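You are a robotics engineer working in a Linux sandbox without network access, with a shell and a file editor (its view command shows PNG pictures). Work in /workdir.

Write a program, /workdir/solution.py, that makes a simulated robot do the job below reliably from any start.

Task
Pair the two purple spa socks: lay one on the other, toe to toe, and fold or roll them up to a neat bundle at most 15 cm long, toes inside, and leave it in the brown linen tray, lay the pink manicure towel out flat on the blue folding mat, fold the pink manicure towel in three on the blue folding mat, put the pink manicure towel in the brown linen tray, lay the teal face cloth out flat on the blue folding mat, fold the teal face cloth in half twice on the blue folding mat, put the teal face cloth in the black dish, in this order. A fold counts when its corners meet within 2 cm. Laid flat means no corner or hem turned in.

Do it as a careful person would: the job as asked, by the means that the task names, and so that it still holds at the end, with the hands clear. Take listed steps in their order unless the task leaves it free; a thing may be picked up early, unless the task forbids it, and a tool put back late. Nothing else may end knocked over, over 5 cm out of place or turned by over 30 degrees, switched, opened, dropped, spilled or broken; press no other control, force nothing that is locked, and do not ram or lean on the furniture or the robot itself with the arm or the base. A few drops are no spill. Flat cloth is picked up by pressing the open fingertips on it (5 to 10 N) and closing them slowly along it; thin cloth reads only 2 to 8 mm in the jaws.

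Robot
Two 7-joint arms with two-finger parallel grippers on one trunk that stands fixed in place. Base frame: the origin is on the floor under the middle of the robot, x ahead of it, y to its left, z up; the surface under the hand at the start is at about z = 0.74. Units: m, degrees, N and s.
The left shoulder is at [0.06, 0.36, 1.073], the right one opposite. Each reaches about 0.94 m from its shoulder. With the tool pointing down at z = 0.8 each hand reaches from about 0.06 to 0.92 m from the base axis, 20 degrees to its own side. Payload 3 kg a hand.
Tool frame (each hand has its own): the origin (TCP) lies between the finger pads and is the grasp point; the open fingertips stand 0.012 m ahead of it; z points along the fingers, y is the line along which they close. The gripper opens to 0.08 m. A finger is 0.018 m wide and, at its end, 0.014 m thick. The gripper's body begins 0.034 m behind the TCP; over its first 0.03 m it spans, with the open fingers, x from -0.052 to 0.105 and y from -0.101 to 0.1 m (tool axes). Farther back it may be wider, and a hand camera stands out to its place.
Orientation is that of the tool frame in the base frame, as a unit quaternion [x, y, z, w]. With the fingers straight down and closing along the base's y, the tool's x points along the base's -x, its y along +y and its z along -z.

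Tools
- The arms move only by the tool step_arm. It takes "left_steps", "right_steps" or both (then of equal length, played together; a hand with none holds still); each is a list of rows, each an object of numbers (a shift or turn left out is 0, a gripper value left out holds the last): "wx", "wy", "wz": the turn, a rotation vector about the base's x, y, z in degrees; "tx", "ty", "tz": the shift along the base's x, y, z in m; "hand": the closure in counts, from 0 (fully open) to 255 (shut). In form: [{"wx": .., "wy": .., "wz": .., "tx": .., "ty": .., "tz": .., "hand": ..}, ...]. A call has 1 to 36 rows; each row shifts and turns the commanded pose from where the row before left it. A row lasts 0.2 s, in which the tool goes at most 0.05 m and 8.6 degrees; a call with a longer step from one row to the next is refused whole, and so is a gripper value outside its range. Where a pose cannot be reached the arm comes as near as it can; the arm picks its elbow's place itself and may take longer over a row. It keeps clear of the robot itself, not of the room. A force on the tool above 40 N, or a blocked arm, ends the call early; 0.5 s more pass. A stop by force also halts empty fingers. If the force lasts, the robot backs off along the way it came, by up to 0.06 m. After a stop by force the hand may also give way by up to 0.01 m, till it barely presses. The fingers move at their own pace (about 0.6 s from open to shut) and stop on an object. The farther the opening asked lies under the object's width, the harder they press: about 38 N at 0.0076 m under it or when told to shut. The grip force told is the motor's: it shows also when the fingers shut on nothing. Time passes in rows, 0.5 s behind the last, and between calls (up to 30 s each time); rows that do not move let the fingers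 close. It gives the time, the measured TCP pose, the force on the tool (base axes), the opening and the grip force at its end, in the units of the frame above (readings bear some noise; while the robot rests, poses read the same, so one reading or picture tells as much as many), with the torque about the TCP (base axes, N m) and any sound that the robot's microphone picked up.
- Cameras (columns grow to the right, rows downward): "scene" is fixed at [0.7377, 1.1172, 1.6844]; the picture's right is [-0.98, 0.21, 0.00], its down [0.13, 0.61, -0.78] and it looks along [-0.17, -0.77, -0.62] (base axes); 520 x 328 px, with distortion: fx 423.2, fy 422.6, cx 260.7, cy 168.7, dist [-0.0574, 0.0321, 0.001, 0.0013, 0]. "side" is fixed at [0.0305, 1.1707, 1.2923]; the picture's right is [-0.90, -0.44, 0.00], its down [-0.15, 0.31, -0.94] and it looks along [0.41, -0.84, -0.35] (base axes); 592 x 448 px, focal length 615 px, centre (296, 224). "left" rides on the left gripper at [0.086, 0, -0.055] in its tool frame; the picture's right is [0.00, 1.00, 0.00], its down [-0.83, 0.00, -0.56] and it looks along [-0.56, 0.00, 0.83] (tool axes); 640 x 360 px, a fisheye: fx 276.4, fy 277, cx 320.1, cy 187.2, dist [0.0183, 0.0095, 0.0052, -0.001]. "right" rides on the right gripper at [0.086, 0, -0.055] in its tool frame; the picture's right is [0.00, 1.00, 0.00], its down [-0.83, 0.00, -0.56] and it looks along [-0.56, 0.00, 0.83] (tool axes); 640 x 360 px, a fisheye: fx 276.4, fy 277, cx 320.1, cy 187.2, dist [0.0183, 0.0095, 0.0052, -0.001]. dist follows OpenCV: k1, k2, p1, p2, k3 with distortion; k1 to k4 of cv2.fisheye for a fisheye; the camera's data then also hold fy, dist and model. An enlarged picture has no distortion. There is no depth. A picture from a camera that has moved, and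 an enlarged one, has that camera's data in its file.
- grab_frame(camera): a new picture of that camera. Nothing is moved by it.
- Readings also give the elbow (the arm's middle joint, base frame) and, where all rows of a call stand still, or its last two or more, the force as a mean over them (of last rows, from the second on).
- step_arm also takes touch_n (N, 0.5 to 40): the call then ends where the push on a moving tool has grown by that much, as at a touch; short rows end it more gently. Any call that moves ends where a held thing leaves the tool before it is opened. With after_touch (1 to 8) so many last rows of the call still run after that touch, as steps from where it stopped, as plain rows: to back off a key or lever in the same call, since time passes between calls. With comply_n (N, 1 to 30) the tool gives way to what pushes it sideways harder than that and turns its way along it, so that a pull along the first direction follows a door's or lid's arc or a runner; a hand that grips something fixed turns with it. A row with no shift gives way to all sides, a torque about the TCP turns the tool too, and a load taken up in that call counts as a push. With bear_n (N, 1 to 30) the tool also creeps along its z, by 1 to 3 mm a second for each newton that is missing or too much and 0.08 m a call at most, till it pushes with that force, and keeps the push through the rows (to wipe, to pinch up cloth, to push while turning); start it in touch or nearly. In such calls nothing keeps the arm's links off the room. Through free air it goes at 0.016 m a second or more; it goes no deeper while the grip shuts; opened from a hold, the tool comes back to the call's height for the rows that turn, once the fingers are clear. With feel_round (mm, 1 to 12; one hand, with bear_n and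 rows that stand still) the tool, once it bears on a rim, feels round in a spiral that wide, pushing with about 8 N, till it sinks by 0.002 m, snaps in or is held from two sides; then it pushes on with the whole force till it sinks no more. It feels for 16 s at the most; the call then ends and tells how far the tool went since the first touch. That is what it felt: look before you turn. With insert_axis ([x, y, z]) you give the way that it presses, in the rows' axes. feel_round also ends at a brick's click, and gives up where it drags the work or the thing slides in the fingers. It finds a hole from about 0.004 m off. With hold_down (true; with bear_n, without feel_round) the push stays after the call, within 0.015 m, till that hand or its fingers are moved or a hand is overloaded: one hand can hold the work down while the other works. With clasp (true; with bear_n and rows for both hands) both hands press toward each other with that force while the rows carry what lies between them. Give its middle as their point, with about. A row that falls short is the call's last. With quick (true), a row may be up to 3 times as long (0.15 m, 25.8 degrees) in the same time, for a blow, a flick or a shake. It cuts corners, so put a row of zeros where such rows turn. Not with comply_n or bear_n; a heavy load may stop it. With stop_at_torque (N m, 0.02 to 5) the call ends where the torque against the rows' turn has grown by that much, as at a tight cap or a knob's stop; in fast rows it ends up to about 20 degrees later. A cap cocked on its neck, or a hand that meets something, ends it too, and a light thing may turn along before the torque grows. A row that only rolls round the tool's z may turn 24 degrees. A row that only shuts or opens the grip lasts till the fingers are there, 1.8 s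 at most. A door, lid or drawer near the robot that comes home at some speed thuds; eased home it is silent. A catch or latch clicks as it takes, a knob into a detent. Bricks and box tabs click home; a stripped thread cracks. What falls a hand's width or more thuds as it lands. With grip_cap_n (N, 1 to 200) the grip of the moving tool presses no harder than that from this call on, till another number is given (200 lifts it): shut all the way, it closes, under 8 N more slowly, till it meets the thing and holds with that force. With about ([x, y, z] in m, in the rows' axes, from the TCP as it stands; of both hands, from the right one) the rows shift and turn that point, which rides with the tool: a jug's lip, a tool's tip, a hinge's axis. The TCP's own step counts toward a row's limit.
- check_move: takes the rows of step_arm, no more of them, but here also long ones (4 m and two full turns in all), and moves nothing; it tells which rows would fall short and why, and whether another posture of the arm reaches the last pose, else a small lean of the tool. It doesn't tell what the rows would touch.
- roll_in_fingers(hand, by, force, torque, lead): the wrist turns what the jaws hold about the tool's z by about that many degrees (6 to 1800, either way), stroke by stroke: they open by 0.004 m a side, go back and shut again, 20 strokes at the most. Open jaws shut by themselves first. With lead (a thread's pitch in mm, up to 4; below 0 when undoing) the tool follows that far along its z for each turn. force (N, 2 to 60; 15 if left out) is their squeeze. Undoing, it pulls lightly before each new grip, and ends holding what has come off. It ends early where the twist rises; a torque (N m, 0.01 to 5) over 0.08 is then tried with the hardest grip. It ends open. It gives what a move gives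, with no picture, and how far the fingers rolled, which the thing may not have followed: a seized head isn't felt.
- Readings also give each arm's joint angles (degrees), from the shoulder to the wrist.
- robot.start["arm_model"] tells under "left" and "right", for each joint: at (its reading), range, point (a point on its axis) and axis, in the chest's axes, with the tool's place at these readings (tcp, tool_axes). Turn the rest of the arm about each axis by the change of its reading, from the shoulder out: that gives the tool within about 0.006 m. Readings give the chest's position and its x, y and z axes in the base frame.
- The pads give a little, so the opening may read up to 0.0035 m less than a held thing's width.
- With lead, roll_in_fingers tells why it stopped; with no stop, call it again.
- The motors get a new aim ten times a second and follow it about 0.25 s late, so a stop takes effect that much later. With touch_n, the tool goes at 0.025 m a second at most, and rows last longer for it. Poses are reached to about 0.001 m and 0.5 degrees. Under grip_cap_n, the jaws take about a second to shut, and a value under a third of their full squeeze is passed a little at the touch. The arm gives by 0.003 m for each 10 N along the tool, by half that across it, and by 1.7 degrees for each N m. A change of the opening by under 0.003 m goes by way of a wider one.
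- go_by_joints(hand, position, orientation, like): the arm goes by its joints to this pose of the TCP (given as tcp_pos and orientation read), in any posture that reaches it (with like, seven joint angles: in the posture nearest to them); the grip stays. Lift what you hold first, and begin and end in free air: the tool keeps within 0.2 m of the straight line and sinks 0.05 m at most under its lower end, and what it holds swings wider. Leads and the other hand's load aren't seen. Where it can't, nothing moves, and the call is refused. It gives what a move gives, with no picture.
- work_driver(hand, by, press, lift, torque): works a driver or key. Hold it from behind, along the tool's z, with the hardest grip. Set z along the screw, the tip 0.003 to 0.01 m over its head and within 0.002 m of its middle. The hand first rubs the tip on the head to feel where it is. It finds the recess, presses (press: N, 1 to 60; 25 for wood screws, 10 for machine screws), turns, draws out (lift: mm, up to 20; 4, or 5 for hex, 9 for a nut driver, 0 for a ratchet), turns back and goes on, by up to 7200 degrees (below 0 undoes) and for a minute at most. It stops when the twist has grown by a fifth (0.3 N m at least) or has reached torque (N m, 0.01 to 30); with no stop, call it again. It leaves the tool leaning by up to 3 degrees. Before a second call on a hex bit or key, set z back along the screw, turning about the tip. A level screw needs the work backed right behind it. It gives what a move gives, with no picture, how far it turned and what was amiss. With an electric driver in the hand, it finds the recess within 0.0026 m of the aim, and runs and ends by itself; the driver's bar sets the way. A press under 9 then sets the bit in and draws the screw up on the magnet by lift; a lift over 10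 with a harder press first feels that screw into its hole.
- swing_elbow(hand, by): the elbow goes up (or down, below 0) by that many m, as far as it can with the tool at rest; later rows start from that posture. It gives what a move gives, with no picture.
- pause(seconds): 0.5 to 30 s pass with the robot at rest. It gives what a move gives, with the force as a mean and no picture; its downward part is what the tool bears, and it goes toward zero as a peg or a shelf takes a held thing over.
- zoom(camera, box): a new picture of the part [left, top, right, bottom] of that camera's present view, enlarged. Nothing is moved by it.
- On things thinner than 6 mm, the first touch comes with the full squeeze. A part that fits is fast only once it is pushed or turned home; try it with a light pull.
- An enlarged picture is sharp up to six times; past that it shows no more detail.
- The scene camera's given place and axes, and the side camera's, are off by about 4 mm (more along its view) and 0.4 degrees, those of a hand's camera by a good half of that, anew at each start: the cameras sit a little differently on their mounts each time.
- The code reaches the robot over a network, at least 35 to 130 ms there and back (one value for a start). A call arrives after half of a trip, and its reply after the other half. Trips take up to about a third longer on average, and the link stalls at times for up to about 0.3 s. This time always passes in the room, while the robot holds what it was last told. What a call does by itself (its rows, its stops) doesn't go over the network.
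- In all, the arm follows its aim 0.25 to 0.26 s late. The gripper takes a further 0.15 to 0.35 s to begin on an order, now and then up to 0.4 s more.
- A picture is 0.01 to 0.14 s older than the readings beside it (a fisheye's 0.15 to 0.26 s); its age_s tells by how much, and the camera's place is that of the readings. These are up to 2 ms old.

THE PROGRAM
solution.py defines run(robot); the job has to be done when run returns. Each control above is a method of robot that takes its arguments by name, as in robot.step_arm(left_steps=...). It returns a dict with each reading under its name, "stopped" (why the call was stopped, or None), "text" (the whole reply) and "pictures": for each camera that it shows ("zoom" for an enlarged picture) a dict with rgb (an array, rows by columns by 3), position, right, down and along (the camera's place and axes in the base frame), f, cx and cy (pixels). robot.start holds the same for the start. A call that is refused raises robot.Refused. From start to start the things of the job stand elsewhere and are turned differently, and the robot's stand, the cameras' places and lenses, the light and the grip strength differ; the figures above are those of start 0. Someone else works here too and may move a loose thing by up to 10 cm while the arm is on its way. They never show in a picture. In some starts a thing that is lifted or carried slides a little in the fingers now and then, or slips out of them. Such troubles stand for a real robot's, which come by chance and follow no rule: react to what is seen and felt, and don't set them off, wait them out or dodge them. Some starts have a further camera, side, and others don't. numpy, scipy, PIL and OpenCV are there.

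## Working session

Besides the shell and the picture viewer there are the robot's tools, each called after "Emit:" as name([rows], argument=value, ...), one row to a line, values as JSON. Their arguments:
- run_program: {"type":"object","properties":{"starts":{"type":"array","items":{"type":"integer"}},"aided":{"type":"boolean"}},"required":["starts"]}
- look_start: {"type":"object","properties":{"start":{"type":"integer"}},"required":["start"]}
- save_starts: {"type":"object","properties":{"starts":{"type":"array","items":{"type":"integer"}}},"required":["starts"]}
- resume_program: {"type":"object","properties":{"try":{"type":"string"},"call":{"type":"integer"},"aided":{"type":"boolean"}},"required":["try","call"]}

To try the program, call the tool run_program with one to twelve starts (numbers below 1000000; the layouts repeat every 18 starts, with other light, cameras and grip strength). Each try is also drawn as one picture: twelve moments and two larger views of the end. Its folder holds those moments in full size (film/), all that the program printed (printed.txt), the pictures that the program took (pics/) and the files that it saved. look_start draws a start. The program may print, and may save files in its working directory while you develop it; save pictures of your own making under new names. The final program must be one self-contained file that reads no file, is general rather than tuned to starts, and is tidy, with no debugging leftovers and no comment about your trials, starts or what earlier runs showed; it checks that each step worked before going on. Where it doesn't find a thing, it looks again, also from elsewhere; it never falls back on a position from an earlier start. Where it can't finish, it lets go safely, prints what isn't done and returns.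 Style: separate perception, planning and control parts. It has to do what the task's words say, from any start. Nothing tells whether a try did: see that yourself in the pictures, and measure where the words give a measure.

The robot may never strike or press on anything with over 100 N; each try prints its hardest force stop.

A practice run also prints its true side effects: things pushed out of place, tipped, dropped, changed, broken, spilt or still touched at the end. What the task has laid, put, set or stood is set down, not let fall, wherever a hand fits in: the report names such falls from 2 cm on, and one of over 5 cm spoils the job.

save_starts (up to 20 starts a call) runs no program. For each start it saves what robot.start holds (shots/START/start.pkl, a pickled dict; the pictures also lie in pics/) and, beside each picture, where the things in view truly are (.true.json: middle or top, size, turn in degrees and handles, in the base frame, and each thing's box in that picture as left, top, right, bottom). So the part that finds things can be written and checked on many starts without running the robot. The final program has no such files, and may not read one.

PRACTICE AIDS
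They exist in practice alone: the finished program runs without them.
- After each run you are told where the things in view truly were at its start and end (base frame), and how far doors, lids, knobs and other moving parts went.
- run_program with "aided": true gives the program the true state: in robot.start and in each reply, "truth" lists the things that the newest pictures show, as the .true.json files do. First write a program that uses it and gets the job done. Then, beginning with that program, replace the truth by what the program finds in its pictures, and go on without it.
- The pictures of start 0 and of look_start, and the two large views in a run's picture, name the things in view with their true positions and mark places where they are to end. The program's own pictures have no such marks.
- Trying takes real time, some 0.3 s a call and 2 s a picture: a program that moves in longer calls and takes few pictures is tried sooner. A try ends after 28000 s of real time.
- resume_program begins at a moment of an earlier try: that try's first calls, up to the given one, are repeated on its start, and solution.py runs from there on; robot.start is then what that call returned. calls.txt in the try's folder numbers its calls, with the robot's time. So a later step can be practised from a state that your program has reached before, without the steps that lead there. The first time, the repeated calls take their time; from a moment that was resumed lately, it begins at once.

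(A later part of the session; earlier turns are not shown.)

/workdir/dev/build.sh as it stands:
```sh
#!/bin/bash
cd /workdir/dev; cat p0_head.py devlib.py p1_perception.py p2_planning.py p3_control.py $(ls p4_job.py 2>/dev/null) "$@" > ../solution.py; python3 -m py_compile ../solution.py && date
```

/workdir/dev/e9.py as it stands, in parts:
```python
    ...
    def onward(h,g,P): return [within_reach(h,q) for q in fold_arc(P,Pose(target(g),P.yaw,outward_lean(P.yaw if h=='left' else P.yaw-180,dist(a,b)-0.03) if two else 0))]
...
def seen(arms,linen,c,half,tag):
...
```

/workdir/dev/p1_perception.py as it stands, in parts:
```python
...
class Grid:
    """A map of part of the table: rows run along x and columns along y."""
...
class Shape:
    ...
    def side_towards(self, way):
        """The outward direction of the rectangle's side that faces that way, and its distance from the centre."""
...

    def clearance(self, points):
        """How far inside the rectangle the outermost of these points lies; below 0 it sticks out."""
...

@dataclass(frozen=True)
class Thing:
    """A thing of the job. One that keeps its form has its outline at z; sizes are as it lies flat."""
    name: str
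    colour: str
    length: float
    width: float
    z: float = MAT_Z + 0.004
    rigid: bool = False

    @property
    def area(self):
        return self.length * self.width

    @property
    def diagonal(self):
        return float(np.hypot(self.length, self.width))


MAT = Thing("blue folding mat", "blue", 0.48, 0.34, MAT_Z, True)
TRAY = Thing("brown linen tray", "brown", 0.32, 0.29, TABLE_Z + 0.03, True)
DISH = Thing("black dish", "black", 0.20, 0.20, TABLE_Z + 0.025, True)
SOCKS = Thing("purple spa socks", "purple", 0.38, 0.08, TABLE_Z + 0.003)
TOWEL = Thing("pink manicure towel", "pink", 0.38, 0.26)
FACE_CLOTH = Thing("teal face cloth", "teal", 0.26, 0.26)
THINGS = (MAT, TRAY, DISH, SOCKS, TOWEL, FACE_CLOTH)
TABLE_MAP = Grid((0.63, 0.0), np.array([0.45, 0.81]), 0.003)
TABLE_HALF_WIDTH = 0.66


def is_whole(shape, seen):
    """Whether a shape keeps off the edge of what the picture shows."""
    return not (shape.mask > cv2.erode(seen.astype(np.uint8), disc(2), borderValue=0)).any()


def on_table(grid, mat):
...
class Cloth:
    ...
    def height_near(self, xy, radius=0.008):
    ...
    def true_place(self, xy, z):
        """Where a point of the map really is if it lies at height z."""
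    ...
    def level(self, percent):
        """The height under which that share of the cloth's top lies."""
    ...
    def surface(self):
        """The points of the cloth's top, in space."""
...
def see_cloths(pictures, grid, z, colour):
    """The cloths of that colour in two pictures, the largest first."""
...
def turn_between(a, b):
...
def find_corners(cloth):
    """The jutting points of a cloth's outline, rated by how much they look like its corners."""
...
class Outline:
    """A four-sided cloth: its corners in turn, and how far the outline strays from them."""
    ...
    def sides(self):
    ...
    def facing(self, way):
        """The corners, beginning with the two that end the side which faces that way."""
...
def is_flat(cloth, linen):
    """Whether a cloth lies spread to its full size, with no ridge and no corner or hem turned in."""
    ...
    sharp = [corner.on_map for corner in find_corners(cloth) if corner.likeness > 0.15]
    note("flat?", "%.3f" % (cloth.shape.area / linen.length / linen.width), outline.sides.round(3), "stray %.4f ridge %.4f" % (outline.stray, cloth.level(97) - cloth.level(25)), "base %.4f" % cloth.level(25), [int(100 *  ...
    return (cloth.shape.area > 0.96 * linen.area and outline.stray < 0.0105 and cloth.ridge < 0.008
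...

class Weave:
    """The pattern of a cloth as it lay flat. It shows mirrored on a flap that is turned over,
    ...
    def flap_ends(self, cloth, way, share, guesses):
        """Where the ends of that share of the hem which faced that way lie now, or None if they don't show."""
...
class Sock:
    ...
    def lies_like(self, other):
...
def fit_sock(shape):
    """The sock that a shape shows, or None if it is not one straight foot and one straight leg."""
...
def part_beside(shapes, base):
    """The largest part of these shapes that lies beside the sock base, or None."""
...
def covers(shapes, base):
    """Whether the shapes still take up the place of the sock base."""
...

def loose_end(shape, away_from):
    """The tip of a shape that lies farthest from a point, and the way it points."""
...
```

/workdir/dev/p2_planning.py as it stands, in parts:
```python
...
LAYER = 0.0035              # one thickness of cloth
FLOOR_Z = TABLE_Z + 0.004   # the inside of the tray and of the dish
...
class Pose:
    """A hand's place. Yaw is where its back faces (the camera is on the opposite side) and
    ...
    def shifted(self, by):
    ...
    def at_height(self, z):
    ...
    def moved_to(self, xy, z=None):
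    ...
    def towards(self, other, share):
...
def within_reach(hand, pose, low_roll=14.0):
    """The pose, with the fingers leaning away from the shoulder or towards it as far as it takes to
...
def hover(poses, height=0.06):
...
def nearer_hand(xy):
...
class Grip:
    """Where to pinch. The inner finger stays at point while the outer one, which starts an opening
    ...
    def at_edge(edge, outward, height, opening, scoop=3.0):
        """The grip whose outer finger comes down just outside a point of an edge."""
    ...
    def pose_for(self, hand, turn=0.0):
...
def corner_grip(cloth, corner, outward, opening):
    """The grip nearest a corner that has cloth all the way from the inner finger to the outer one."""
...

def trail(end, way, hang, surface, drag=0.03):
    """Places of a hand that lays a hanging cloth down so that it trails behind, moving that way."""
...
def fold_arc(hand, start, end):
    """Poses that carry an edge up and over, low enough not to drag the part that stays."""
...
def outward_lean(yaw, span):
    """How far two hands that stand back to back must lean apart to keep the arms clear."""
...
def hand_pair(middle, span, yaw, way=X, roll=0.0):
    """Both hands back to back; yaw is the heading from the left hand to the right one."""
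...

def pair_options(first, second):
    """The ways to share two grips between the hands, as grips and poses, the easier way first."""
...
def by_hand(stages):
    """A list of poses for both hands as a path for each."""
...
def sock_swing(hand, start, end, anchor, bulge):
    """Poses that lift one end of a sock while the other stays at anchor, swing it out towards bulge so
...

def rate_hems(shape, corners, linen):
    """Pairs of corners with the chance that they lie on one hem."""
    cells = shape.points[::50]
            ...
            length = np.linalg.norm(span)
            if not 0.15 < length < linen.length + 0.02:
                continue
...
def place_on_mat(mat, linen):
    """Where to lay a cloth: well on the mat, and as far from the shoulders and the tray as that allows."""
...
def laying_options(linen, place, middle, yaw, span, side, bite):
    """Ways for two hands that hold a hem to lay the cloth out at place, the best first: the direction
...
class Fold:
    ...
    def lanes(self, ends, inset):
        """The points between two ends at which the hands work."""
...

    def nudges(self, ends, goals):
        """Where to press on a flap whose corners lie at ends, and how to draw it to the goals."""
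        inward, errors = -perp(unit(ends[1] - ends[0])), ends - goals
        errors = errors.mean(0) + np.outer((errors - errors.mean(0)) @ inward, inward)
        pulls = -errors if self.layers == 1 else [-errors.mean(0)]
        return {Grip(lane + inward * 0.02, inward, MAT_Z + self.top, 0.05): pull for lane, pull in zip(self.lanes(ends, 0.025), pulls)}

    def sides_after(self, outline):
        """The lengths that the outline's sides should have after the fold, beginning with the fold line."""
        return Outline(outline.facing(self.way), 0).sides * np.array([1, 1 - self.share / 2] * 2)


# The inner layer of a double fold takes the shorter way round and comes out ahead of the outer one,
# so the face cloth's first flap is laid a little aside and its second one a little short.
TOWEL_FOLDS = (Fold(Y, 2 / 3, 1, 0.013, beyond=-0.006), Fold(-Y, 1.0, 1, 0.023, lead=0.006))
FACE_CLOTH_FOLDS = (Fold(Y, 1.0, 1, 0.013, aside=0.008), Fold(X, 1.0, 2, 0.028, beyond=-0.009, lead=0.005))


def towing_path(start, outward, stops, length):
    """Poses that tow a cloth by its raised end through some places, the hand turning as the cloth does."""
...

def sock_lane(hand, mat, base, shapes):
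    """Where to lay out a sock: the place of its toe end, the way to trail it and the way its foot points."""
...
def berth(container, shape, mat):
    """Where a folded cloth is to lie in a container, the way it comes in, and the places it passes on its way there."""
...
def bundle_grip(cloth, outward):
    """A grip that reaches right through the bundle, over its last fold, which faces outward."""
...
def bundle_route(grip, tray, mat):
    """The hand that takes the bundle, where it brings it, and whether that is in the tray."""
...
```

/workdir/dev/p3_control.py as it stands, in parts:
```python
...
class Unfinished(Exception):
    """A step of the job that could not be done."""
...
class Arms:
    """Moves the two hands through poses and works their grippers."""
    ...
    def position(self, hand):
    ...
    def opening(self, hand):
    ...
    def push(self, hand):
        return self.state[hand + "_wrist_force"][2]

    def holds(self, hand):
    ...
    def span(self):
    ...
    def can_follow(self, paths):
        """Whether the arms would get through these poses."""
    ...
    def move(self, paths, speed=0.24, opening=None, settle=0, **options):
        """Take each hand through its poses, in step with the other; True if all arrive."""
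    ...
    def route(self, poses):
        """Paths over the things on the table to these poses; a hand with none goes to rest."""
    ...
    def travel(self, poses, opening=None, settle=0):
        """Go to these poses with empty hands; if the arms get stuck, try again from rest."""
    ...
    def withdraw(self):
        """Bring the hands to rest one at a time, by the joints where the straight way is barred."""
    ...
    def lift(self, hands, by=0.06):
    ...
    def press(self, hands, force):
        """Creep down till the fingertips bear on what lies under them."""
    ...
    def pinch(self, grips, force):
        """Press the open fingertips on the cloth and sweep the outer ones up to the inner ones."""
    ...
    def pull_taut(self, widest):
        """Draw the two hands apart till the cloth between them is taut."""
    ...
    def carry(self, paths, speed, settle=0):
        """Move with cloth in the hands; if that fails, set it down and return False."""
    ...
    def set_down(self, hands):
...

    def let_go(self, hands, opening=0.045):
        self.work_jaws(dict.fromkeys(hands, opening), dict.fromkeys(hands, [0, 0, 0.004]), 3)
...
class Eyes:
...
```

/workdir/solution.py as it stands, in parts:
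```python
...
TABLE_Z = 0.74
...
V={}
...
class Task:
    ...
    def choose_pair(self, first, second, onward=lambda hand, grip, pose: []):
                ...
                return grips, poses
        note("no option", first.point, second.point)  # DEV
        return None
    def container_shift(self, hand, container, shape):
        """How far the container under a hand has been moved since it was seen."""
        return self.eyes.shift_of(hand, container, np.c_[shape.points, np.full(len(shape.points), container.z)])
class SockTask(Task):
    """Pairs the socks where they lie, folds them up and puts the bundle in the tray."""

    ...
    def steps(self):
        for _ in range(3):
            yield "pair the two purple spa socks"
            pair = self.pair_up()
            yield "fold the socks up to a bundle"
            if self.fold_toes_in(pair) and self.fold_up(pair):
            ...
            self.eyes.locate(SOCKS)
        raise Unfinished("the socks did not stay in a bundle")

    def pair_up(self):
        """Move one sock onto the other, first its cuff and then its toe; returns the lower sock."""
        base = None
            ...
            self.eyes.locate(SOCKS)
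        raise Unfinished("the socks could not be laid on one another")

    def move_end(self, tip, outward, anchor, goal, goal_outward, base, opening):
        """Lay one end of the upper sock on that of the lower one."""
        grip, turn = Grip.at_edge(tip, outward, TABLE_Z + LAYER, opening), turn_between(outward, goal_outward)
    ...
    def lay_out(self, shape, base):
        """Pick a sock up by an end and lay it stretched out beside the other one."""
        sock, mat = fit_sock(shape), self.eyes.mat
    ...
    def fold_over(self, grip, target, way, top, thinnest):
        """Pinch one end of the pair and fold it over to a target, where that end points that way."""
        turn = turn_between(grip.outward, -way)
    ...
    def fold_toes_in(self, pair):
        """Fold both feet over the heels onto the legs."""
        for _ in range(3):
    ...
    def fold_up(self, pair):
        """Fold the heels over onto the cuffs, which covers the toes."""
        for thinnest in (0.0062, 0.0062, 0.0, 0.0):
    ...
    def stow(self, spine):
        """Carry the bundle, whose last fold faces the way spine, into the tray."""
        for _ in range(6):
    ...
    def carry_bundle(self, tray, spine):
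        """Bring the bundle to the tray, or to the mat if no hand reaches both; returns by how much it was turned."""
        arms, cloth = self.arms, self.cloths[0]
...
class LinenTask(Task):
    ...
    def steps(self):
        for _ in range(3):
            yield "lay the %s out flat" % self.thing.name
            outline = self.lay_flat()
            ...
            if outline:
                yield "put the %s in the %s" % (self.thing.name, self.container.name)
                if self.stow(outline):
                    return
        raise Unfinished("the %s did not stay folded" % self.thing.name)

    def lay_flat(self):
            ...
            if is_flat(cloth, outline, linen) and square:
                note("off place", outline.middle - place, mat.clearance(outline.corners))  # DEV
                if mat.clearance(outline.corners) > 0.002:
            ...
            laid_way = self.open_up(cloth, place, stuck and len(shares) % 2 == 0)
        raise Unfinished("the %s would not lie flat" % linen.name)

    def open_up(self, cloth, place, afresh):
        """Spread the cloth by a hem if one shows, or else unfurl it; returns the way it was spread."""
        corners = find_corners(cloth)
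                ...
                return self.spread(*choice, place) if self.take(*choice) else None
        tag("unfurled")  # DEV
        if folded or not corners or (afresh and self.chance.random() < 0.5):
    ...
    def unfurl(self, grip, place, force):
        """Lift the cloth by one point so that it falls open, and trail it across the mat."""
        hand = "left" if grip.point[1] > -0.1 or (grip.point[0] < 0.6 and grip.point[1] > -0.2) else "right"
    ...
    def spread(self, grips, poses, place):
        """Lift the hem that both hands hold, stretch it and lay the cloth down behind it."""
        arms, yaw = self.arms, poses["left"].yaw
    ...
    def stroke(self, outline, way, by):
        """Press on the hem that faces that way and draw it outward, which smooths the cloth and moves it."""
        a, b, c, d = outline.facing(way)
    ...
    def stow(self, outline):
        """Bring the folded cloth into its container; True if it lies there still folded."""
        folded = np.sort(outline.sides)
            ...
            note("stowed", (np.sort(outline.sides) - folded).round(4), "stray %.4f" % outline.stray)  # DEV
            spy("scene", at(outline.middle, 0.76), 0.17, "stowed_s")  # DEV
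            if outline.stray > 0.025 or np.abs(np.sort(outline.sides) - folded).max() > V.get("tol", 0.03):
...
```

```bash
cd /workdir/dev; cat > p4_job.py <<'EOF'
# ======================================================================== the job

LONGEST_BUNDLE = 0.148


class Task:
    """What the parts of the job share: the arms, the eyes and getting hold of cloth."""

    def __init__(self, arms, eyes, thing, steps):
        self.arms, self.eyes, self.thing = arms, eyes, thing
        self.steps, self.steps_done = steps, 0
        self.chance = np.random.default_rng(0)
        self.cloths = []
        self.found_moved = False

    def watch(self):
        self.cloths = self.eyes.watch(self.thing)
        return self.cloths[0]

    def choose(self, grips, onward=lambda hand, grip, pose: []):
        """The grips and poses, by hand, with which the arms get to one or two grips and on from there, or None."""
        for shared, poses in pair_options(*grips) if len(grips) == 2 else single_options(*grips):
            paths = self.arms.route(hover(poses))
            for hand, pose in poses.items():
                paths[hand] += [pose] + onward(hand, shared[hand], pose)
            if self.arms.can_follow(paths):
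                return shared, poses
        note("no option", [grip.point for grip in grips])  # DEV
        return None

    def approach(self, grips, poses):
        """Bring the open fingers down to these grips, unless the cloth was moved meanwhile."""
        if not self.arms.travel(hover(poses), opening={hand: grip.opening for hand, grip in grips.items()}, settle=1):
            return False
        points = np.vstack([cloth.surface for cloth in self.cloths])
        shift = self.eyes.shift_of(next(iter(poses)), self.thing, points)
        self.found_moved = shift.any() and not self.found_moved
        if self.found_moved:
            self.eyes.expect(self.thing, points[:, :2] + shift, 0.07)
        return not self.found_moved and self.arms.move(poses)

    def take(self, grips, poses, force=7.0, thinnest=0.0):
        """Pinch at these grips; True if every hand has hold of at least that much cloth."""
        if (self.approach(grips, poses) and self.arms.pinch(grips, force)
                and all(self.arms.opening(hand) > thinnest for hand in grips)):
            return True
        self.arms.let_go(list(grips), max(grip.opening for grip in grips.values()))
        return False

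    def take_one(self, hand, grip, turn=0.0, **options):
        return self.take({hand: grip}, {hand: grip.pose_for(hand, turn)}, **options)

    def rub(self, pulls, force, turn=0.0):
        """Press the fingertips on the cloth at some grips and draw each along by its pull; False if out of reach."""
        def drawn(_, grip, pose):
            return [replace(pose.shifted(at(pulls[grip], 0)), yaw=pose.yaw + turn)]

        choice = self.choose(list(pulls), drawn)
        if choice:
            grips = choice[0]
            if self.approach(*choice) and self.arms.press(grips, force):
                note("rub", {h: (self.arms.position(h), self.arms.push(h), pulls[g]) for h, g in grips.items()}, round(turn, 1))  # DEV
                self.arms.move({hand: drawn(hand, grip, self.arms.pose(hand)) for hand, grip in grips.items()},
                               0.04, settle=1, bear_n=force)
                note("rubbed", {h: (self.arms.position(h), self.arms.state[h + "_wrist_force"]) for h in grips})  # DEV
            self.arms.lift(grips)
        return bool(choice)

    def container_shift(self, hand, container, shape):
        """How far the container under a hand has been moved since it was seen."""
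        return self.eyes.shift_of(hand, container, np.c_[shape.points, np.full(len(shape.points), container.z)])


class SockTask(Task):
    """Pairs the socks where they lie, folds them up and puts the bundle in the tray."""

    HAND = "left"

    def __init__(self, arms, eyes):
        super().__init__(arms, eyes, SOCKS, ("pair the two purple spa socks", "fold the socks up to a bundle",
                                             "leave the bundle in the brown linen tray"))

    def perform(self):
        for _ in range(3):
            self.steps_done = 0
            pair = self.pair_up()
            self.steps_done = 1
            if self.fold_toes_in(pair) and self.fold_up(pair):
                self.steps_done = 2
                if self.stow(-pair.leg):
                    self.steps_done = 3
                    return
            self.eyes.locate(SOCKS)
        raise Unfinished("the socks did not stay in a bundle")

    def pair_up(self):
        """Move one sock onto the other, first its cuff and then its toe; returns the lower sock."""
        base = None
        for _ in range(16):
            tag("pairing")  # DEV
            self.watch()
            shapes = [cloth.shape for cloth in self.cloths]
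            socks = [sock for sock in map(fit_sock, shapes) if sock]
            note("socks", [(round(c.shape.area, 4), round(c.level(50), 4)) for c in self.cloths], len(socks))  # DEV
            if len(socks) == 2 and socks[0].lies_like(socks[1]):
                top, base = sorted(socks, key=lambda sock: sock.heel @ socks[0].heel_side)
                self.move_end(top.cuff, top.leg, top.toe, base.cuff + base.leg * 0.008, base.leg, base, 0.045)
                continue
            if base is None or not covers(shapes, base):
                base = socks[0] if socks else None
            loose = part_beside(shapes, base) if base else None
            note("loose", loose and loose.area)  # DEV
            if base and len(shapes) == 1 and (loose is None or loose.area < 0.12 * base.shape.area):
                return base
            if loose is not None and len(shapes) == 1:
                toe, foot = loose_end(loose, base.cuff)
                if abs(dist(toe, base.cuff) - dist(base.toe, base.cuff)) < 0.06 and dist(toe, base.toe) > 0.05:
                    self.move_end(toe, foot if foot @ base.foot > 0.5 else base.foot, base.cuff,
                                  base.toe + base.foot * 0.008, base.foot, base, 0.052)
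                    continue
            self.lay_out(loose or shapes[-1], base)
            self.eyes.locate(SOCKS)
        raise Unfinished("the socks could not be laid on one another")

    def move_end(self, tip, outward, anchor, goal, goal_outward, base, opening):
        """Lay one end of the upper sock on that of the lower one."""
        grip, turn = Grip.at_edge(tip, outward, TABLE_Z + LAYER, opening), turn_between(outward, goal_outward)
        if self.take_one(self.HAND, grip, turn):
            start = self.arms.pose(self.HAND)
            end = Pose(at(goal - goal_outward * dist(tip, grip.point), TABLE_Z + FINGERTIP + 0.011), start.yaw + turn)
            if self.arms.carry({self.HAND: sock_swing(self.HAND, start, end, anchor, base.heel_side)}, 0.16):
                self.arms.smooth_off([self.HAND], goal_outward, opening + 0.005)

    def lay_out(self, shape, base):
        """Pick a sock up by an end and lay it stretched out beside the other one."""
        sock, mat = fit_sock(shape), self.eyes.mat
        tip, outward = (sock.toe, sock.foot) if sock else loose_end(shape, base.heel if base else shape.middle)
        hand = "left" if tip[1] > mat.centre[1] - mat.length / 2 else "right"
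        end, way, foot = sock_lane(hand, mat, base, [cloth.shape for cloth in self.cloths])
        if sock and base and sock.bend != base.bend:
            foot = -foot
        cloth = min(self.cloths, key=lambda c: np.linalg.norm(c.shape.outline - tip, axis=1).min())
        grip = Grip.at_edge(tip, outward, max(cloth.height_near(tip - outward * 0.03), TABLE_Z + LAYER), 0.055)
        turn = turn_between(outward, foot)
        note("lay out", tip, outward, end, way, turn)  # DEV
        if self.take_one(hand, grip, turn):
            start = self.arms.pose(hand)
            path = [Pose(stop, start.yaw + turn) for stop in trail(end, way, 0.30, TABLE_Z)]
            path = [within_reach(hand, pose) for pose in [start.at_height(1.05)] + path]
            if self.arms.carry({hand: path[:2]}, 0.2, settle=3) and self.arms.carry({hand: path[2:]}, 0.15):
                self.arms.slip_off([hand], way)
            self.eyes.expect(SOCKS, [end, end - way * 0.35], 0.2)

    def fold_over(self, grip, target, way, top, thinnest):
        """Pinch one end of the pair and fold it over to a target, where that end points that way."""
        turn = turn_between(grip.outward, -way)
        if self.take_one(self.HAND, grip, turn, thinnest=thinnest):
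            start = self.arms.pose(self.HAND)
            end = Pose(at(target, top + FINGERTIP + 0.004), start.yaw + turn)
            if self.arms.carry({self.HAND: fold_arc(self.HAND, start, end)}, 0.14):
                self.arms.sweep_off([self.HAND], way)

    def fold_toes_in(self, pair):
        """Fold both feet over the heels onto the legs."""
        for _ in range(3):
            grip = Grip.at_edge(pair.toe, pair.foot, TABLE_Z + 2 * LAYER, 0.062, 6.0)
            self.fold_over(grip, pair.heel + pair.leg * (dist(grip.point, pair.heel) - 0.03), pair.leg, TABLE_Z + 0.01, 0.0)
            tag("half")  # DEV
            shape = self.watch().shape
            note("half", shape.length, shape.width)  # DEV
            if len(self.cloths) == 1 and shape.length < 0.26 and shape.width < 0.14:
                return True
            pair = fit_sock(shape)
            if pair is None or len(self.cloths) > 1:
                break
        return False

    def fold_up(self, pair):
        """Fold the heels over onto the cuffs, which covers the toes."""
        for thinnest in (0.0062, 0.0062, 0.0, 0.0):
            cloth = self.cloths[0]
            heel, cuff = ends_along(cloth, pair.leg)
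            grip, target = Grip.at_edge(heel, -pair.leg, TABLE_Z + 0.015, 0.065, 6.0), cuff - pair.leg * 0.035
            self.fold_over(grip, target, pair.leg, max(cloth.height_near(target), TABLE_Z + 0.012) + 0.012, thinnest)
            tag("bundle")  # DEV
            self.watch()
            if self.is_bundle():
                return True
            if self.cloths[0].shape.length < 0.19:
                break
        return False

    def is_bundle(self):
        cloth = self.cloths[0]
        note("bundle", len(self.cloths), cloth.shape.length, cloth.shape.width, cloth.shape.diameter, cloth.level(50), cloth.level(95))  # DEV
        return len(self.cloths) == 1 and cloth.shape.length <= LONGEST_BUNDLE

    def stow(self, spine):
        """Carry the bundle, whose last fold faces the way spine, into the tray."""
        for _ in range(6):
            tray = self.eyes.locate(TRAY)
            note("clearance", tray.clearance(self.cloths[0].surface[:, :2]))  # DEV
            if tray.clearance(self.cloths[0].surface[:, :2]) > 0:
                return True
            spine = turned(spine, self.carry_bundle(tray, spine))
            tag("moved")  # DEV
            self.watch()
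            if not self.is_bundle():
                break
        return False

    def carry_bundle(self, tray, spine):
        """Bring the bundle to the tray, or to the mat if no hand reaches both; returns by how much it was turned."""
        arms, cloth = self.arms, self.cloths[0]
        grip = bundle_grip(cloth, spine)
        hand, goal, to_tray = bundle_route(grip, tray, self.eyes.mat)
        turn = wrap(heading(tray.axis) - heading(spine), 0, 90)
        if not self.take_one(hand, grip, thinnest=0.0075):
            return 0.0
        start = arms.pose(hand).at_height(TABLE_Z + (0.12 if to_tray else 0.10))
        place = goal + turned(start.xy - cloth.shape.centre, turn) * 0.6
        above = Pose(at(place, start.position[2]), start.yaw + turn)
        self.eyes.expect(SOCKS, [place, start.xy], 0.13)
        if arms.carry({hand: [within_reach(hand, start.towards(above, share)) for share in (0, 0.5, 1)]}, 0.16, settle=1):
            spy("scene", arms.position(hand) - [0, 0, 0.04], 0.13, "carried")  # DEV
            if to_tray:
                place = place + self.container_shift(hand, TRAY, tray)
            self.eyes.expect(SOCKS, [place], 0.13)
            if arms.carry({hand: within_reach(hand, above.moved_to(place, FLOOR_Z + FINGERTIP + 0.014), 8.0)}, 0.08):
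                note("down", arms.push(hand), goal)  # DEV
                arms.let_go([hand], 0.07)
        return turn

    def still_holds(self):
        self.watch()
        return self.is_bundle() and self.eyes.locate(TRAY).clearance(self.cloths[0].shape.middle) > 0


class LinenTask(Task):
    """Lays a cloth out flat on the mat, folds it and tows it into a container."""

    def __init__(self, arms, eyes, thing, folds, tow):
        super().__init__(arms, eyes, thing, ("lay the %s out flat" % thing.name, "fold the " + thing.name,
                                             "put the %s in the %s" % (thing.name, tow.container.name)))
        self.folds, self.tow = folds, tow
        self.weave = None
        self.just_unfurled = False

    def perform(self):
        for allowance in (0.0, 0.0, 0.0, 0.004):
            self.steps_done = 0
            self.weave = Weave(self.lay_flat())
            self.steps_done = 1
            if all(self.fold(fold, allowance) for fold in self.folds):
                self.steps_done = 2
                if self.stow():
                    self.steps_done = 3
                    return
        raise Unfinished("the %s did not stay folded" % self.thing.name)

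    def lay_flat(self):
        """Work on the cloth till it lies flat and square on the mat, and return it as it is seen then."""
        linen, mat = self.thing, self.eyes.mat
        place, laid_way, shares = place_on_mat(mat, linen), None, []
        for _ in range(24):
            cloth = self.watch()
            outline = cloth.outline
            shares.append(cloth.shape.area / linen.area)
            if is_flat(cloth, linen) and lies_square(cloth.shape, linen, mat):
                off = place - outline.middle
                note("off place", off, mat.clearance(outline.corners))  # DEV
                if mat.clearance(outline.corners) > 0.002:
                    return cloth
                way = mat.side_towards(off - 0.6 * mat.axis * (off @ mat.axis))[0]
                if self.stroke(outline, way, off @ way):
                    continue
            elif laid_way is not None and shares[-1] > 0.86 and outline.stray < 0.03 and cloth.ridge < 0.0125:
                way, laid_way = -laid_way, None
                if self.stroke(outline, way, 0.035):
                    continue
            stuck = len(shares) > 3 and shares[-1] < 0.8 and max(shares[-3:]) < shares[-4] + 0.03
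            laid_way = self.open_up(cloth, place, stuck and len(shares) % 2 == 0)
        raise Unfinished("the %s would not lie flat" % linen.name)

    def stroke(self, outline, way, by):
        """Press on the hem that faces that way and draw it outward, which smooths the cloth and moves it."""
        tag("stroked")  # DEV
        self.eyes.expect(self.thing, np.vstack([outline.corners, outline.corners + way * by]))
        return self.rub(hem_pulls(outline, way, by), 3.0)

    def open_up(self, cloth, place, afresh):
        """Spread the cloth by a hem if one shows, or else unfurl it; returns the way it was spread."""
        corners, share = find_corners(cloth), cloth.shape.area / self.thing.area
        folded = share < 0.55 and cloth.outline.stray < 0.012
        least = 0.5 if share < 0.48 and not self.just_unfurled else 0.04
        hems = [] if afresh or folded else [hem for hem in rate_hems(cloth.shape, corners, self.thing) if hem[0] > least]
        for _, a, b in sorted(hems, key=lambda hem: -hem[0] * self.chance.uniform(0.8, 1.2))[:3]:
            choice = self.choose(hem_grips(cloth, a, b))
            if choice:
                tag("spread")  # DEV
                self.just_unfurled = False
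                return self.spread(*choice, place) if self.take(*choice) else None
        tag("unfurled")  # DEV
        if folded or not corners or (afresh and self.chance.random() < 0.5):
            tag("plucked")  # DEV
            self.unfurl(middle_grip(cloth, direction(self.chance.uniform(0, 360))), place, 2.5)
        else:
            corner = max(corners, key=lambda c: rate_corner(c) + 0.2 * self.chance.random())
            grip = corner_grip(cloth, corner, -corner.inward, 0.06)
            self.unfurl(replace(grip, point=grip.point + corner.inward * self.chance.uniform(0.012, 0.025)), place, 7.0)
        self.just_unfurled = True
        return None

    def unfurl(self, grip, place, force):
        """Lift the cloth by one point so that it falls open, and trail it across the mat."""
        hand = "left" if grip.point[1] > -0.1 or (grip.point[0] < 0.6 and grip.point[1] > -0.2) else "right"
        way, hang = -SIDE[hand] * Y, self.thing.diagonal - 0.06
        turn = turn_between(grip.outward, way) + self.chance.uniform(-30, 30)
        if self.take_one(hand, grip, turn, force=force):
            start = self.arms.pose(hand)
            stops = trail(place + way * min(hang / 2 - 0.02, 0.16), way, hang, MAT_Z)
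            path = [within_reach(hand, pose) for pose in [start.at_height(1.02)] + [Pose(stop, start.yaw + turn) for stop in stops]]
            self.eyes.expect(self.thing, self.eyes.mat.box, 0.03)
            if self.arms.carry({hand: path[:2]}, 0.24, settle=1) and self.arms.carry({hand: path[2:]}, 0.2):
                self.arms.slip_off([hand], way)

    def spread(self, grips, poses, place):
        """Lift the hem that both hands hold, stretch it and lay the cloth down behind it."""
        arms, yaw = self.arms, poses["left"].yaw
        side = np.sign(perp(direction(yaw)) @ grips["left"].outward)
        middle = at(0.15 * (poses["left"].xy + poses["right"].xy) + 0.7 * (place + X * 0.04), 0.94)
        yaw += np.clip(-90 - yaw, -30, 30)
        self.eyes.expect(self.thing, self.eyes.mat.box, 0.03)
        raised = [hover({hand: arms.pose(hand) for hand in HANDS}), hand_pair(middle, arms.span() - 0.004, yaw)]
        if not arms.carry(by_hand(raised), 0.24):
            return None
        arms.pull_taut(self.thing.length - 0.005)
        options = list(laying_options(self.thing, place, middle, yaw, arms.span(), side, grips["left"].opening))
        way, swing, laying = next((option for option in options if arms.can_follow(by_hand(option[1] + option[2]))), options[-1])
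        note("laying", round(arms.span(), 3), round(yaw), way.round())  # DEV
        if not (arms.carry(by_hand(swing), 0.24, settle=1) and arms.carry(by_hand(laying), 0.16)):
            return None
        arms.slip_off(HANDS, way)
        return way

    def fold(self, fold, allowance):
        """Make one fold; True if its corners lie within the fold's tolerance and that allowance."""
        for _ in range(4):
            before = self.cloths[0].outline
            self.turn_flap(before, fold)
            tag("fold")  # DEV
            after = self.watch().outline
            if after.stray > before.stray + 0.012 or abs(after.sides.sum() - before.sides.sum()) > 0.04:
                return self.adjust_flap(before, fold) < V.get("tol", fold.tolerance + allowance)
        return False

    def turn_flap(self, outline, fold):
        moves = fold.moves(outline)

        def arc(hand, grip, start):
            lean = outward_lean(start.yaw, dist(*moves.values())) if len(moves) == 2 else 0.0
            return fold_arc(hand, start, Pose(at(moves[grip], MAT_Z + fold.top + FINGERTIP), start.yaw, lean))

        choice = self.choose(list(moves), arc)
        if choice and self.take(*choice, thinnest=0.0032 * fold.layers):
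            grips = choice[0]
            if self.arms.carry({hand: arc(hand, grip, self.arms.pose(hand)) for hand, grip in grips.items()}, 0.12):
                self.arms.sweep_off(list(grips), -next(iter(moves)).outward)

    def adjust_flap(self, before, fold):
        """Draw a flap that has just been laid to where it belongs; returns how far off its corners are then."""
        goals = fold.goals(before)
        for nudges_left in (3, 2, 1, 0):
            cloth = self.cloths[0]
            misfit = fold.misfit(before, cloth.outline)
            ends = self.weave.flap_ends(cloth, fold.way, 1 / fold.layers, goals)
            error = np.inf if ends is None else np.linalg.norm(ends - goals, axis=1).max()
            note("FLAP", self.folds.index(fold) if fold in self.folds else -1, None if ends is None else ((ends - goals) @ np.c_[-fold.way, perp(fold.way)] * 1000).round().tolist(), "misfit %.4f" % misfit, (Outline(cloth.outline.facing(fold.way), 0).sides - fold.sides_after(before)).round(4), "stray %.4f top %.4f %.4f" % (cloth.outline.stray, cloth.level(50), cloth.level(97)))  # DEV
            if error < 0.007 or misfit > 0.045 or not nudges_left:
                break
            if ends is None:    # the hem may be turned in: smooth it out
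                ends = goals + fold.way * 0.012
            pulls, turn = fold.nudges(ends, goals)
            if not self.rub(pulls, V.get("nudge", 2.0), turn):
                break
            tag("nudged")  # DEV
            self.watch()
        return max(error, misfit - 0.006)

    def stow(self):
        """Bring the folded cloth into its container; True if it lies there still folded."""
        outline, lead = self.cloths[0].outline, X
        folded = np.sort(outline.sides)
        for _ in range(5):
            container = self.eyes.locate(self.tow.container)
            note("clearance", container.clearance(outline.corners))  # DEV
            if container.clearance(outline.corners) > -0.005:
                return True
            lead = self.tow_in(outline, container, lead)
            tag("stowed")  # DEV
            outline = self.watch().outline
            note("stowed", (np.sort(outline.sides) - folded).round(4), "stray %.4f" % outline.stray, "off", (outline.middle - berth(self.tow.container, container, self.eyes.mat)[0]) @ np.c_[lead, perp(lead)])  # DEV
            spy("scene", at(outline.middle, 0.76), 0.17, "stowed_s")  # DEV
            if outline.stray > 0.025 or np.abs(np.sort(outline.sides) - folded).max() > V.get("tol", 0.02):
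                break
        return False

    def tow_in(self, outline, container, lead):
        """Tow the cloth into the container by the end that faces lead; returns the way that end faces then."""
        arms, hand, tow = self.arms, "right", self.tow
        goal, way, stops = berth(tow.container, container, self.eyes.mat)
        if container.clearance(outline.middle) > 0:
            lead = way = way if (goal - outline.middle) @ way > -0.01 else -way
            stops = []
        grip = tow.grip(outline, lead)
        turn = turn_between(grip.outward, way)
        if not self.take_one(hand, grip, turn, thinnest=0.007):
            return lead
        start = arms.pose(hand)
        self.eyes.expect(self.thing, [outline.middle, goal], 0.17)
        if arms.carry({hand: tow.approach(hand, start, grip.outward, stops)}, 0.1, settle=1):
            spy("scene", arms.position(hand) - [0, -0.05, 0.04], 0.2, "carried")  # DEV
            if stops:
                goal = goal + self.container_shift(hand, tow.container, container)
            self.eyes.expect(self.thing, [goal], self.thing.length / 2 - 0.01)
            if arms.carry({hand: tow.landing(hand, goal + way * dist(grip.point, outline.middle), way, start.yaw + turn)}, 0.1):
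                arms.slip_off([hand], way, 0.012, 0.05)
        return turned(grip.outward, arms.pose(hand).yaw - start.yaw)


def do_job(arms, eyes, socks, linens):
    """Do the parts of the job in their order. The linen can be done without the socks, but
    a cloth that is left on the mat is in the way of the next one."""
    eyes.find_mat()
    try:
        socks.perform()
    except Unfinished as trouble:
        print("Left the socks:", trouble)
    for linen in linens:
        linen.perform()
    if socks.steps_done == len(socks.steps) and not socks.still_holds():
        socks.steps_done = 1


def run(robot):
    arms = Arms(robot)
    eyes = Eyes(robot, arms)
    socks = SockTask(arms, eyes)
    linens = [LinenTask(arms, eyes, TOWEL, TOWEL_FOLDS, TOWEL_TOW),
              LinenTask(arms, eyes, FACE_CLOTH, FACE_CLOTH_FOLDS, FACE_CLOTH_TOW)]
    try:
        do_job(arms, eyes, socks, linens)
    except (Unfinished, robot.Refused) as trouble:
        print("Stopped:", trouble)
    finally:
        arms.finish()
        left = [step for task in [socks] + linens for step in task.steps[task.steps_done:]]
        print("Not done: " + "; ".join(left) + "." if left else "The job is done.")
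EOF
python3 - <<'EOF'
import re
def sub(f,a,b):
    s=open(f).read(); assert s.count(a)==1,(f,a,s.count(a)); open(f,'w').write(s.replace(a,b))
# perception
sub('p1_perception.py','class Weave:','''def lies_square(shape, linen, mat):
    """Whether a cloth's sides, and its length if it has one, run like those of the mat."""
    return (shape.side_towards(mat.axis)[0] @ mat.axis > 0.95
            and (linen.length == linen.width or abs(shape.axis @ mat.axis) > 0.9))


class Weave:''')
sub('p1_perception.py','def loose_end(','''def ends_along(cloth, way):
    """The two ends of a cloth, on the line that runs that way through its middle."""
    middle = cloth.shape.middle
    return [middle + way * run for run in np.percentile((cloth.surface[:, :2] - middle) @ way, [0.1, 99.9])]


def loose_end(''')
# planning
sub('p2_planning.py','def trail(','''def hem_grips(cloth, a, b):
    """The grips at two corners, both gathering from the hem between them."""
    across = perp(unit(b.point - a.point))
    outward = -across * np.sign(across @ (cloth.shape.middle - a.point))
    return [corner_grip(cloth, corner, outward, 0.055) for corner in (a, b)]


def middle_grip(cloth, outward):
    """A grip on the top layer in the middle of a cloth."""
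    top = cloth.height_near(cloth.shape.middle, 0.02)
    return Grip(cloth.true_place(cloth.shape.middle, top) - outward * 0.02, outward, top, 0.045)


def hem_pulls(outline, way, by):
    """Where to press on the hem that faces that way, and how to draw it outward by that much."""
    a, b, c, d = outline.facing(way)
    outward, inset = unit(a + b - c - d), unit(b - a) * 0.03
    return {Grip(point - outward * 0.05, outward, MAT_Z + LAYER, 0.02): outward * by for point in (a + inset, b - inset)}


def trail(''')
sub('p2_planning.py','def pair_options(','''def single_options(grip):
    """The ways to take a grip with one hand, as grips and poses, the nearer hand first."""
    nearer = nearer_hand(grip.point)
    return [({hand: grip}, {hand: grip.pose_for(hand)}) for hand in (nearer, OTHER[nearer])]


def pair_options(''')
sub('p2_planning.py','def rate_hems(','''def rate_corner(corner):
    """How good a corner is to lift the cloth by."""
    return corner.likeness + 0.2 * (corner.angle < 110) - 4 * max(0, corner.point[0] - 0.74)


def rate_hems(''')
sub('p2_planning.py','''            if not 0.15 < length < linen.length + 0.02:''','''            if not 0.15 < length < linen.length + 0.02 or max(a.point[0], b.point[0]) > 0.76:''')
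sub('p2_planning.py','''"""Pairs of corners with the chance that they lie on one hem."""''','''"""Pairs of corners within reach of both hands, with the chance that they lie on one hem."""''')
s=open('p2_planning.py').read()
i=s.index('    def nudges('); j=s.index('# The inner layer of a double')
s=s[:i]+'''    def nudges(self, ends, goals):
        """Where to press on a flap whose corners lie at ends and how to draw it to the goals, and by how
        much a hand that does so alone has to turn."""
        inward, errors = -perp(unit(ends[1] - ends[0])), ends - goals
        grips = [Grip(lane + inward * 0.02, inward, MAT_Z + self.top, 0.05) for lane in self.lanes(ends, 0.025)]
        if len(grips) == 1:
            return {grips[0]: -errors.mean(0)}, float(turn_between(ends[1] - ends[0], goals[1] - goals[0]))
        return dict(zip(grips, -errors.mean(0) - np.outer((errors - errors.mean(0)) @ inward, inward))), 0.0

    def sides_after(self, outline):
        """The lengths that the outline's sides should have after the fold, beginning with the fold line."""
        return Outline(outline.facing(self.way), 0).sides * np.array([1, 1 - self.share / 2] * 2)

    def misfit(self, before, after):
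        """How far the outline after the fold is from what it should be."""
        return max(np.abs(Outline(after.facing(self.way), 0).sides - self.sides_after(before)).max(), after.stray)


'''+s[j:]
i=s.index('def towing_path('); j=s.index('def sock_lane(')
s=s[:i]+'''@dataclass(frozen=True)
class Tow:
    """How a folded cloth is towed by one raised end into its container."""
    container: Thing
    height: float       # of the fingertips over the mat on the way
    last_height: float  # and over the container's floor when they let go
    length: float       # how far behind the hand the cloth bears on the table
    beyond: float       # how much further the hand goes, as the cloth falls back

    @staticmethod
    def grip(outline, lead):
        a, b, c, d = outline.facing(lead)
        return Grip.at_edge((a + b) / 2, unit(a + b - c - d), MAT_Z + 0.022, 0.06)

    def approach(self, hand, start, outward, stops):
        """Poses that raise the end and tow it through some places, the hand turning as the cloth does."""
        first = start.moved_to(start.xy - outward * self.height / 3.5, MAT_Z + FINGERTIP + self.height)
        tail, poses = first.xy - outward * self.length, [first]
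        for before, after in zip([first.xy] + stops, stops):
            for place in np.linspace(before, after, int(dist(before, after) / 0.04) + 2)[1:]:
                tail = place + unit(tail - place) * self.length
                poses.append(Pose(at(place, first.position[2]), first.yaw + turn_between(outward, place - tail)))
        return [within_reach(hand, pose, 6.0) for pose in poses]

    def landing(self, hand, end, way, yaw):
        """Poses that bring the held end in that way and lower it at end."""
        last = Pose(at(end + way * self.beyond, FLOOR_Z + FINGERTIP + self.last_height), yaw)
        return [within_reach(hand, pose, 6.0) for pose in (last.moved_to(last.xy - way * 0.05, MAT_Z + FINGERTIP + self.height), last)]


TOWEL_TOW = Tow(TRAY, 0.075, 0.034, 0.14, 0.0)
FACE_CLOTH_TOW = Tow(DISH, 0.06, 0.026, 0.08, 0.013)


'''+s[j:]
open('p2_planning.py','w').write(s)
sub('p3_control.py','''    def let_go(self, hands''','''    def finish(self):
        """Set down whatever is still held and bring the hands clear of everything."""
        with suppress(self.robot.Refused):
            holding = [hand for hand in HANDS if self.holds(hand)]
            if holding:
                self.set_down(holding)
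            self.withdraw()

    def let_go(self, hands''')
EOF
./build.sh
cat > t17.py <<'EOF'
import sys,glob,pickle,re,numpy as np,cv2,time
sys.path.insert(0,'/workdir'); import solution as S
from solution import *
from vc import items
sc=[]
S.note=lambda *a: sc.append(a[0][-4:]) if 'weave' in a[0] else None
np.set_printoptions(precision=3,suppress=True,linewidth=200)
def load(f,colour):
    p,m,h,z=pickle.load(open(f,'rb')); return S.see_cloths(p,S.Grid(m,np.array(h),0.001),z,colour)[0]
for run in sorted(sum((glob.glob('/workdir/runs/'+g) for g in sys.argv[1].split(',')),[])):
  for colour,folds in (('pink',TOWEL_FOLDS),('teal',FACE_CLOTH_FOLDS)):
    it=items(run,colour,'.')
    for k in range(1,len(it)-1):
        if 'fold' in it[k][1] and 'fold' in it[k+1][1] and 'fold' not in it[k-1][1]:
            cl=[load(it[i][0],colour) for i in (k-1,k,k+1)]; w=Weave(cl[0]); out=[]
            for j,f in enumerate(folds):
                g=f.goals(cl[j].outline); del sc[:]; t=time.time(); e=w.flap_ends(cl[j+1],f.way,1/f.layers,g)
                out+=[None if e is None else ((e-g)@np.c_[-f.way,perp(f.way)]*1000).round().astype(int).tolist(),list(sc),'mis %.0f'%(1000*f.misfit(cl[j].outline,cl[j+1].outline)),'|']
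            print(run[-11:],colour,it[k][1],*out,'%.2fs'%(time.time()-t))
EOF
python3 t17.py '014_*'
```

```text
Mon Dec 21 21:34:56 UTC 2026
/014_start0 pink 17fold [[-6, -2], [5, 2]] ['0.75', '0.78'] mis 6 | [[-19, -1], [-4, -8]] ['0.82', '0.76'] mis 11 | 0.21s
/014_start1 teal 10fold [[15, 8], [-12, 1]] ['0.85', '0.69'] mis 9 | [[21, 12], [15, 5]] ['0.90', '0.68'] mis 10 | 0.08s
/014_start1 teal 19fold [[2, -11], [8, -13]] ['0.88', '0.82'] mis 8 | [[0, 1], [12, -8]] ['0.89', '0.73'] mis 17 | 0.10s
014_start13 teal 7fold [[-2, 2], [5, -11]] ['0.59', '0.74'] mis 9 | [[27, -9], [51, -17]] ['0.88', '0.82'] mis 15 | 0.15s
014_start15 teal 7fold [[11, 3], [-7, -2]] ['0.71', '0.77'] mis 5 | [[4, 7], [-1, 2]] ['0.82', '0.68'] mis 13 | 0.10s
014_start17 teal 4fold [[-4, -11], [0, -10]] ['0.76', '0.71'] mis 10 | None ['0.90', '0.42'] mis 20 | 0.10s
014_start17 teal 12fold [[8, 7], [-4, 0]] ['0.74', '0.84'] mis 11 | None ['0.72', '0.41'] mis 14 | 0.11s
/014_start2 pink 16fold [[3, 1], [-3, -5]] ['0.66', '0.78'] mis 7 | [[-13, 1], [-19, -5]] ['0.60', '0.71'] mis 8 | 0.11s
/014_start3 teal 7fold None ['0.78', '0.41'] mis 5 | [[2, -3], [1, -7]] ['0.93', '0.74'] mis 14 | 0.08s
/014_start3 teal 18fold [[10, -5], [-1, -8]] ['0.83', '0.58'] mis 7 | [[24, 20], [17, 13]] ['0.84', '0.69'] mis 10 | 0.08s
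/014_start5 teal 5fold [[7, 2], [-28, -2]] ['0.81', '0.82'] mis 10 | None ['0.87', '0.42'] mis 17 | 0.09s
/014_start5 teal 13fold [[38, 21], [-7, 4]] ['0.58', '0.82'] mis 14 | None ['0.46', '0.33'] mis 15 | 0.09s
/014_start7 teal 15fold None ['0.31', '0.29'] mis 14 | None ['0.36', '0.30'] mis 49 | 0.09s
/014_start9 teal 5fold [[-2, -7], [-3, -7]] ['0.83', '0.78'] mis 6 | [[23, 11], [17, 1]] ['0.80', '0.80'] mis 15 | 0.08s
/014_start9 teal 15fold [[4, 1], [-5, -3]] ['0.89', '0.58'] mis 6 | [[4, 1], [13, -10]] ['0.77', '0.60'] mis 18 | 0.07s
```

```bash
cd /workdir/dev; python3 vc.py '014_start17,014_start5,014_start3,014_start7' teal 'fold' 0.15 300 5
```

```text
(900, 1500, 3)
```

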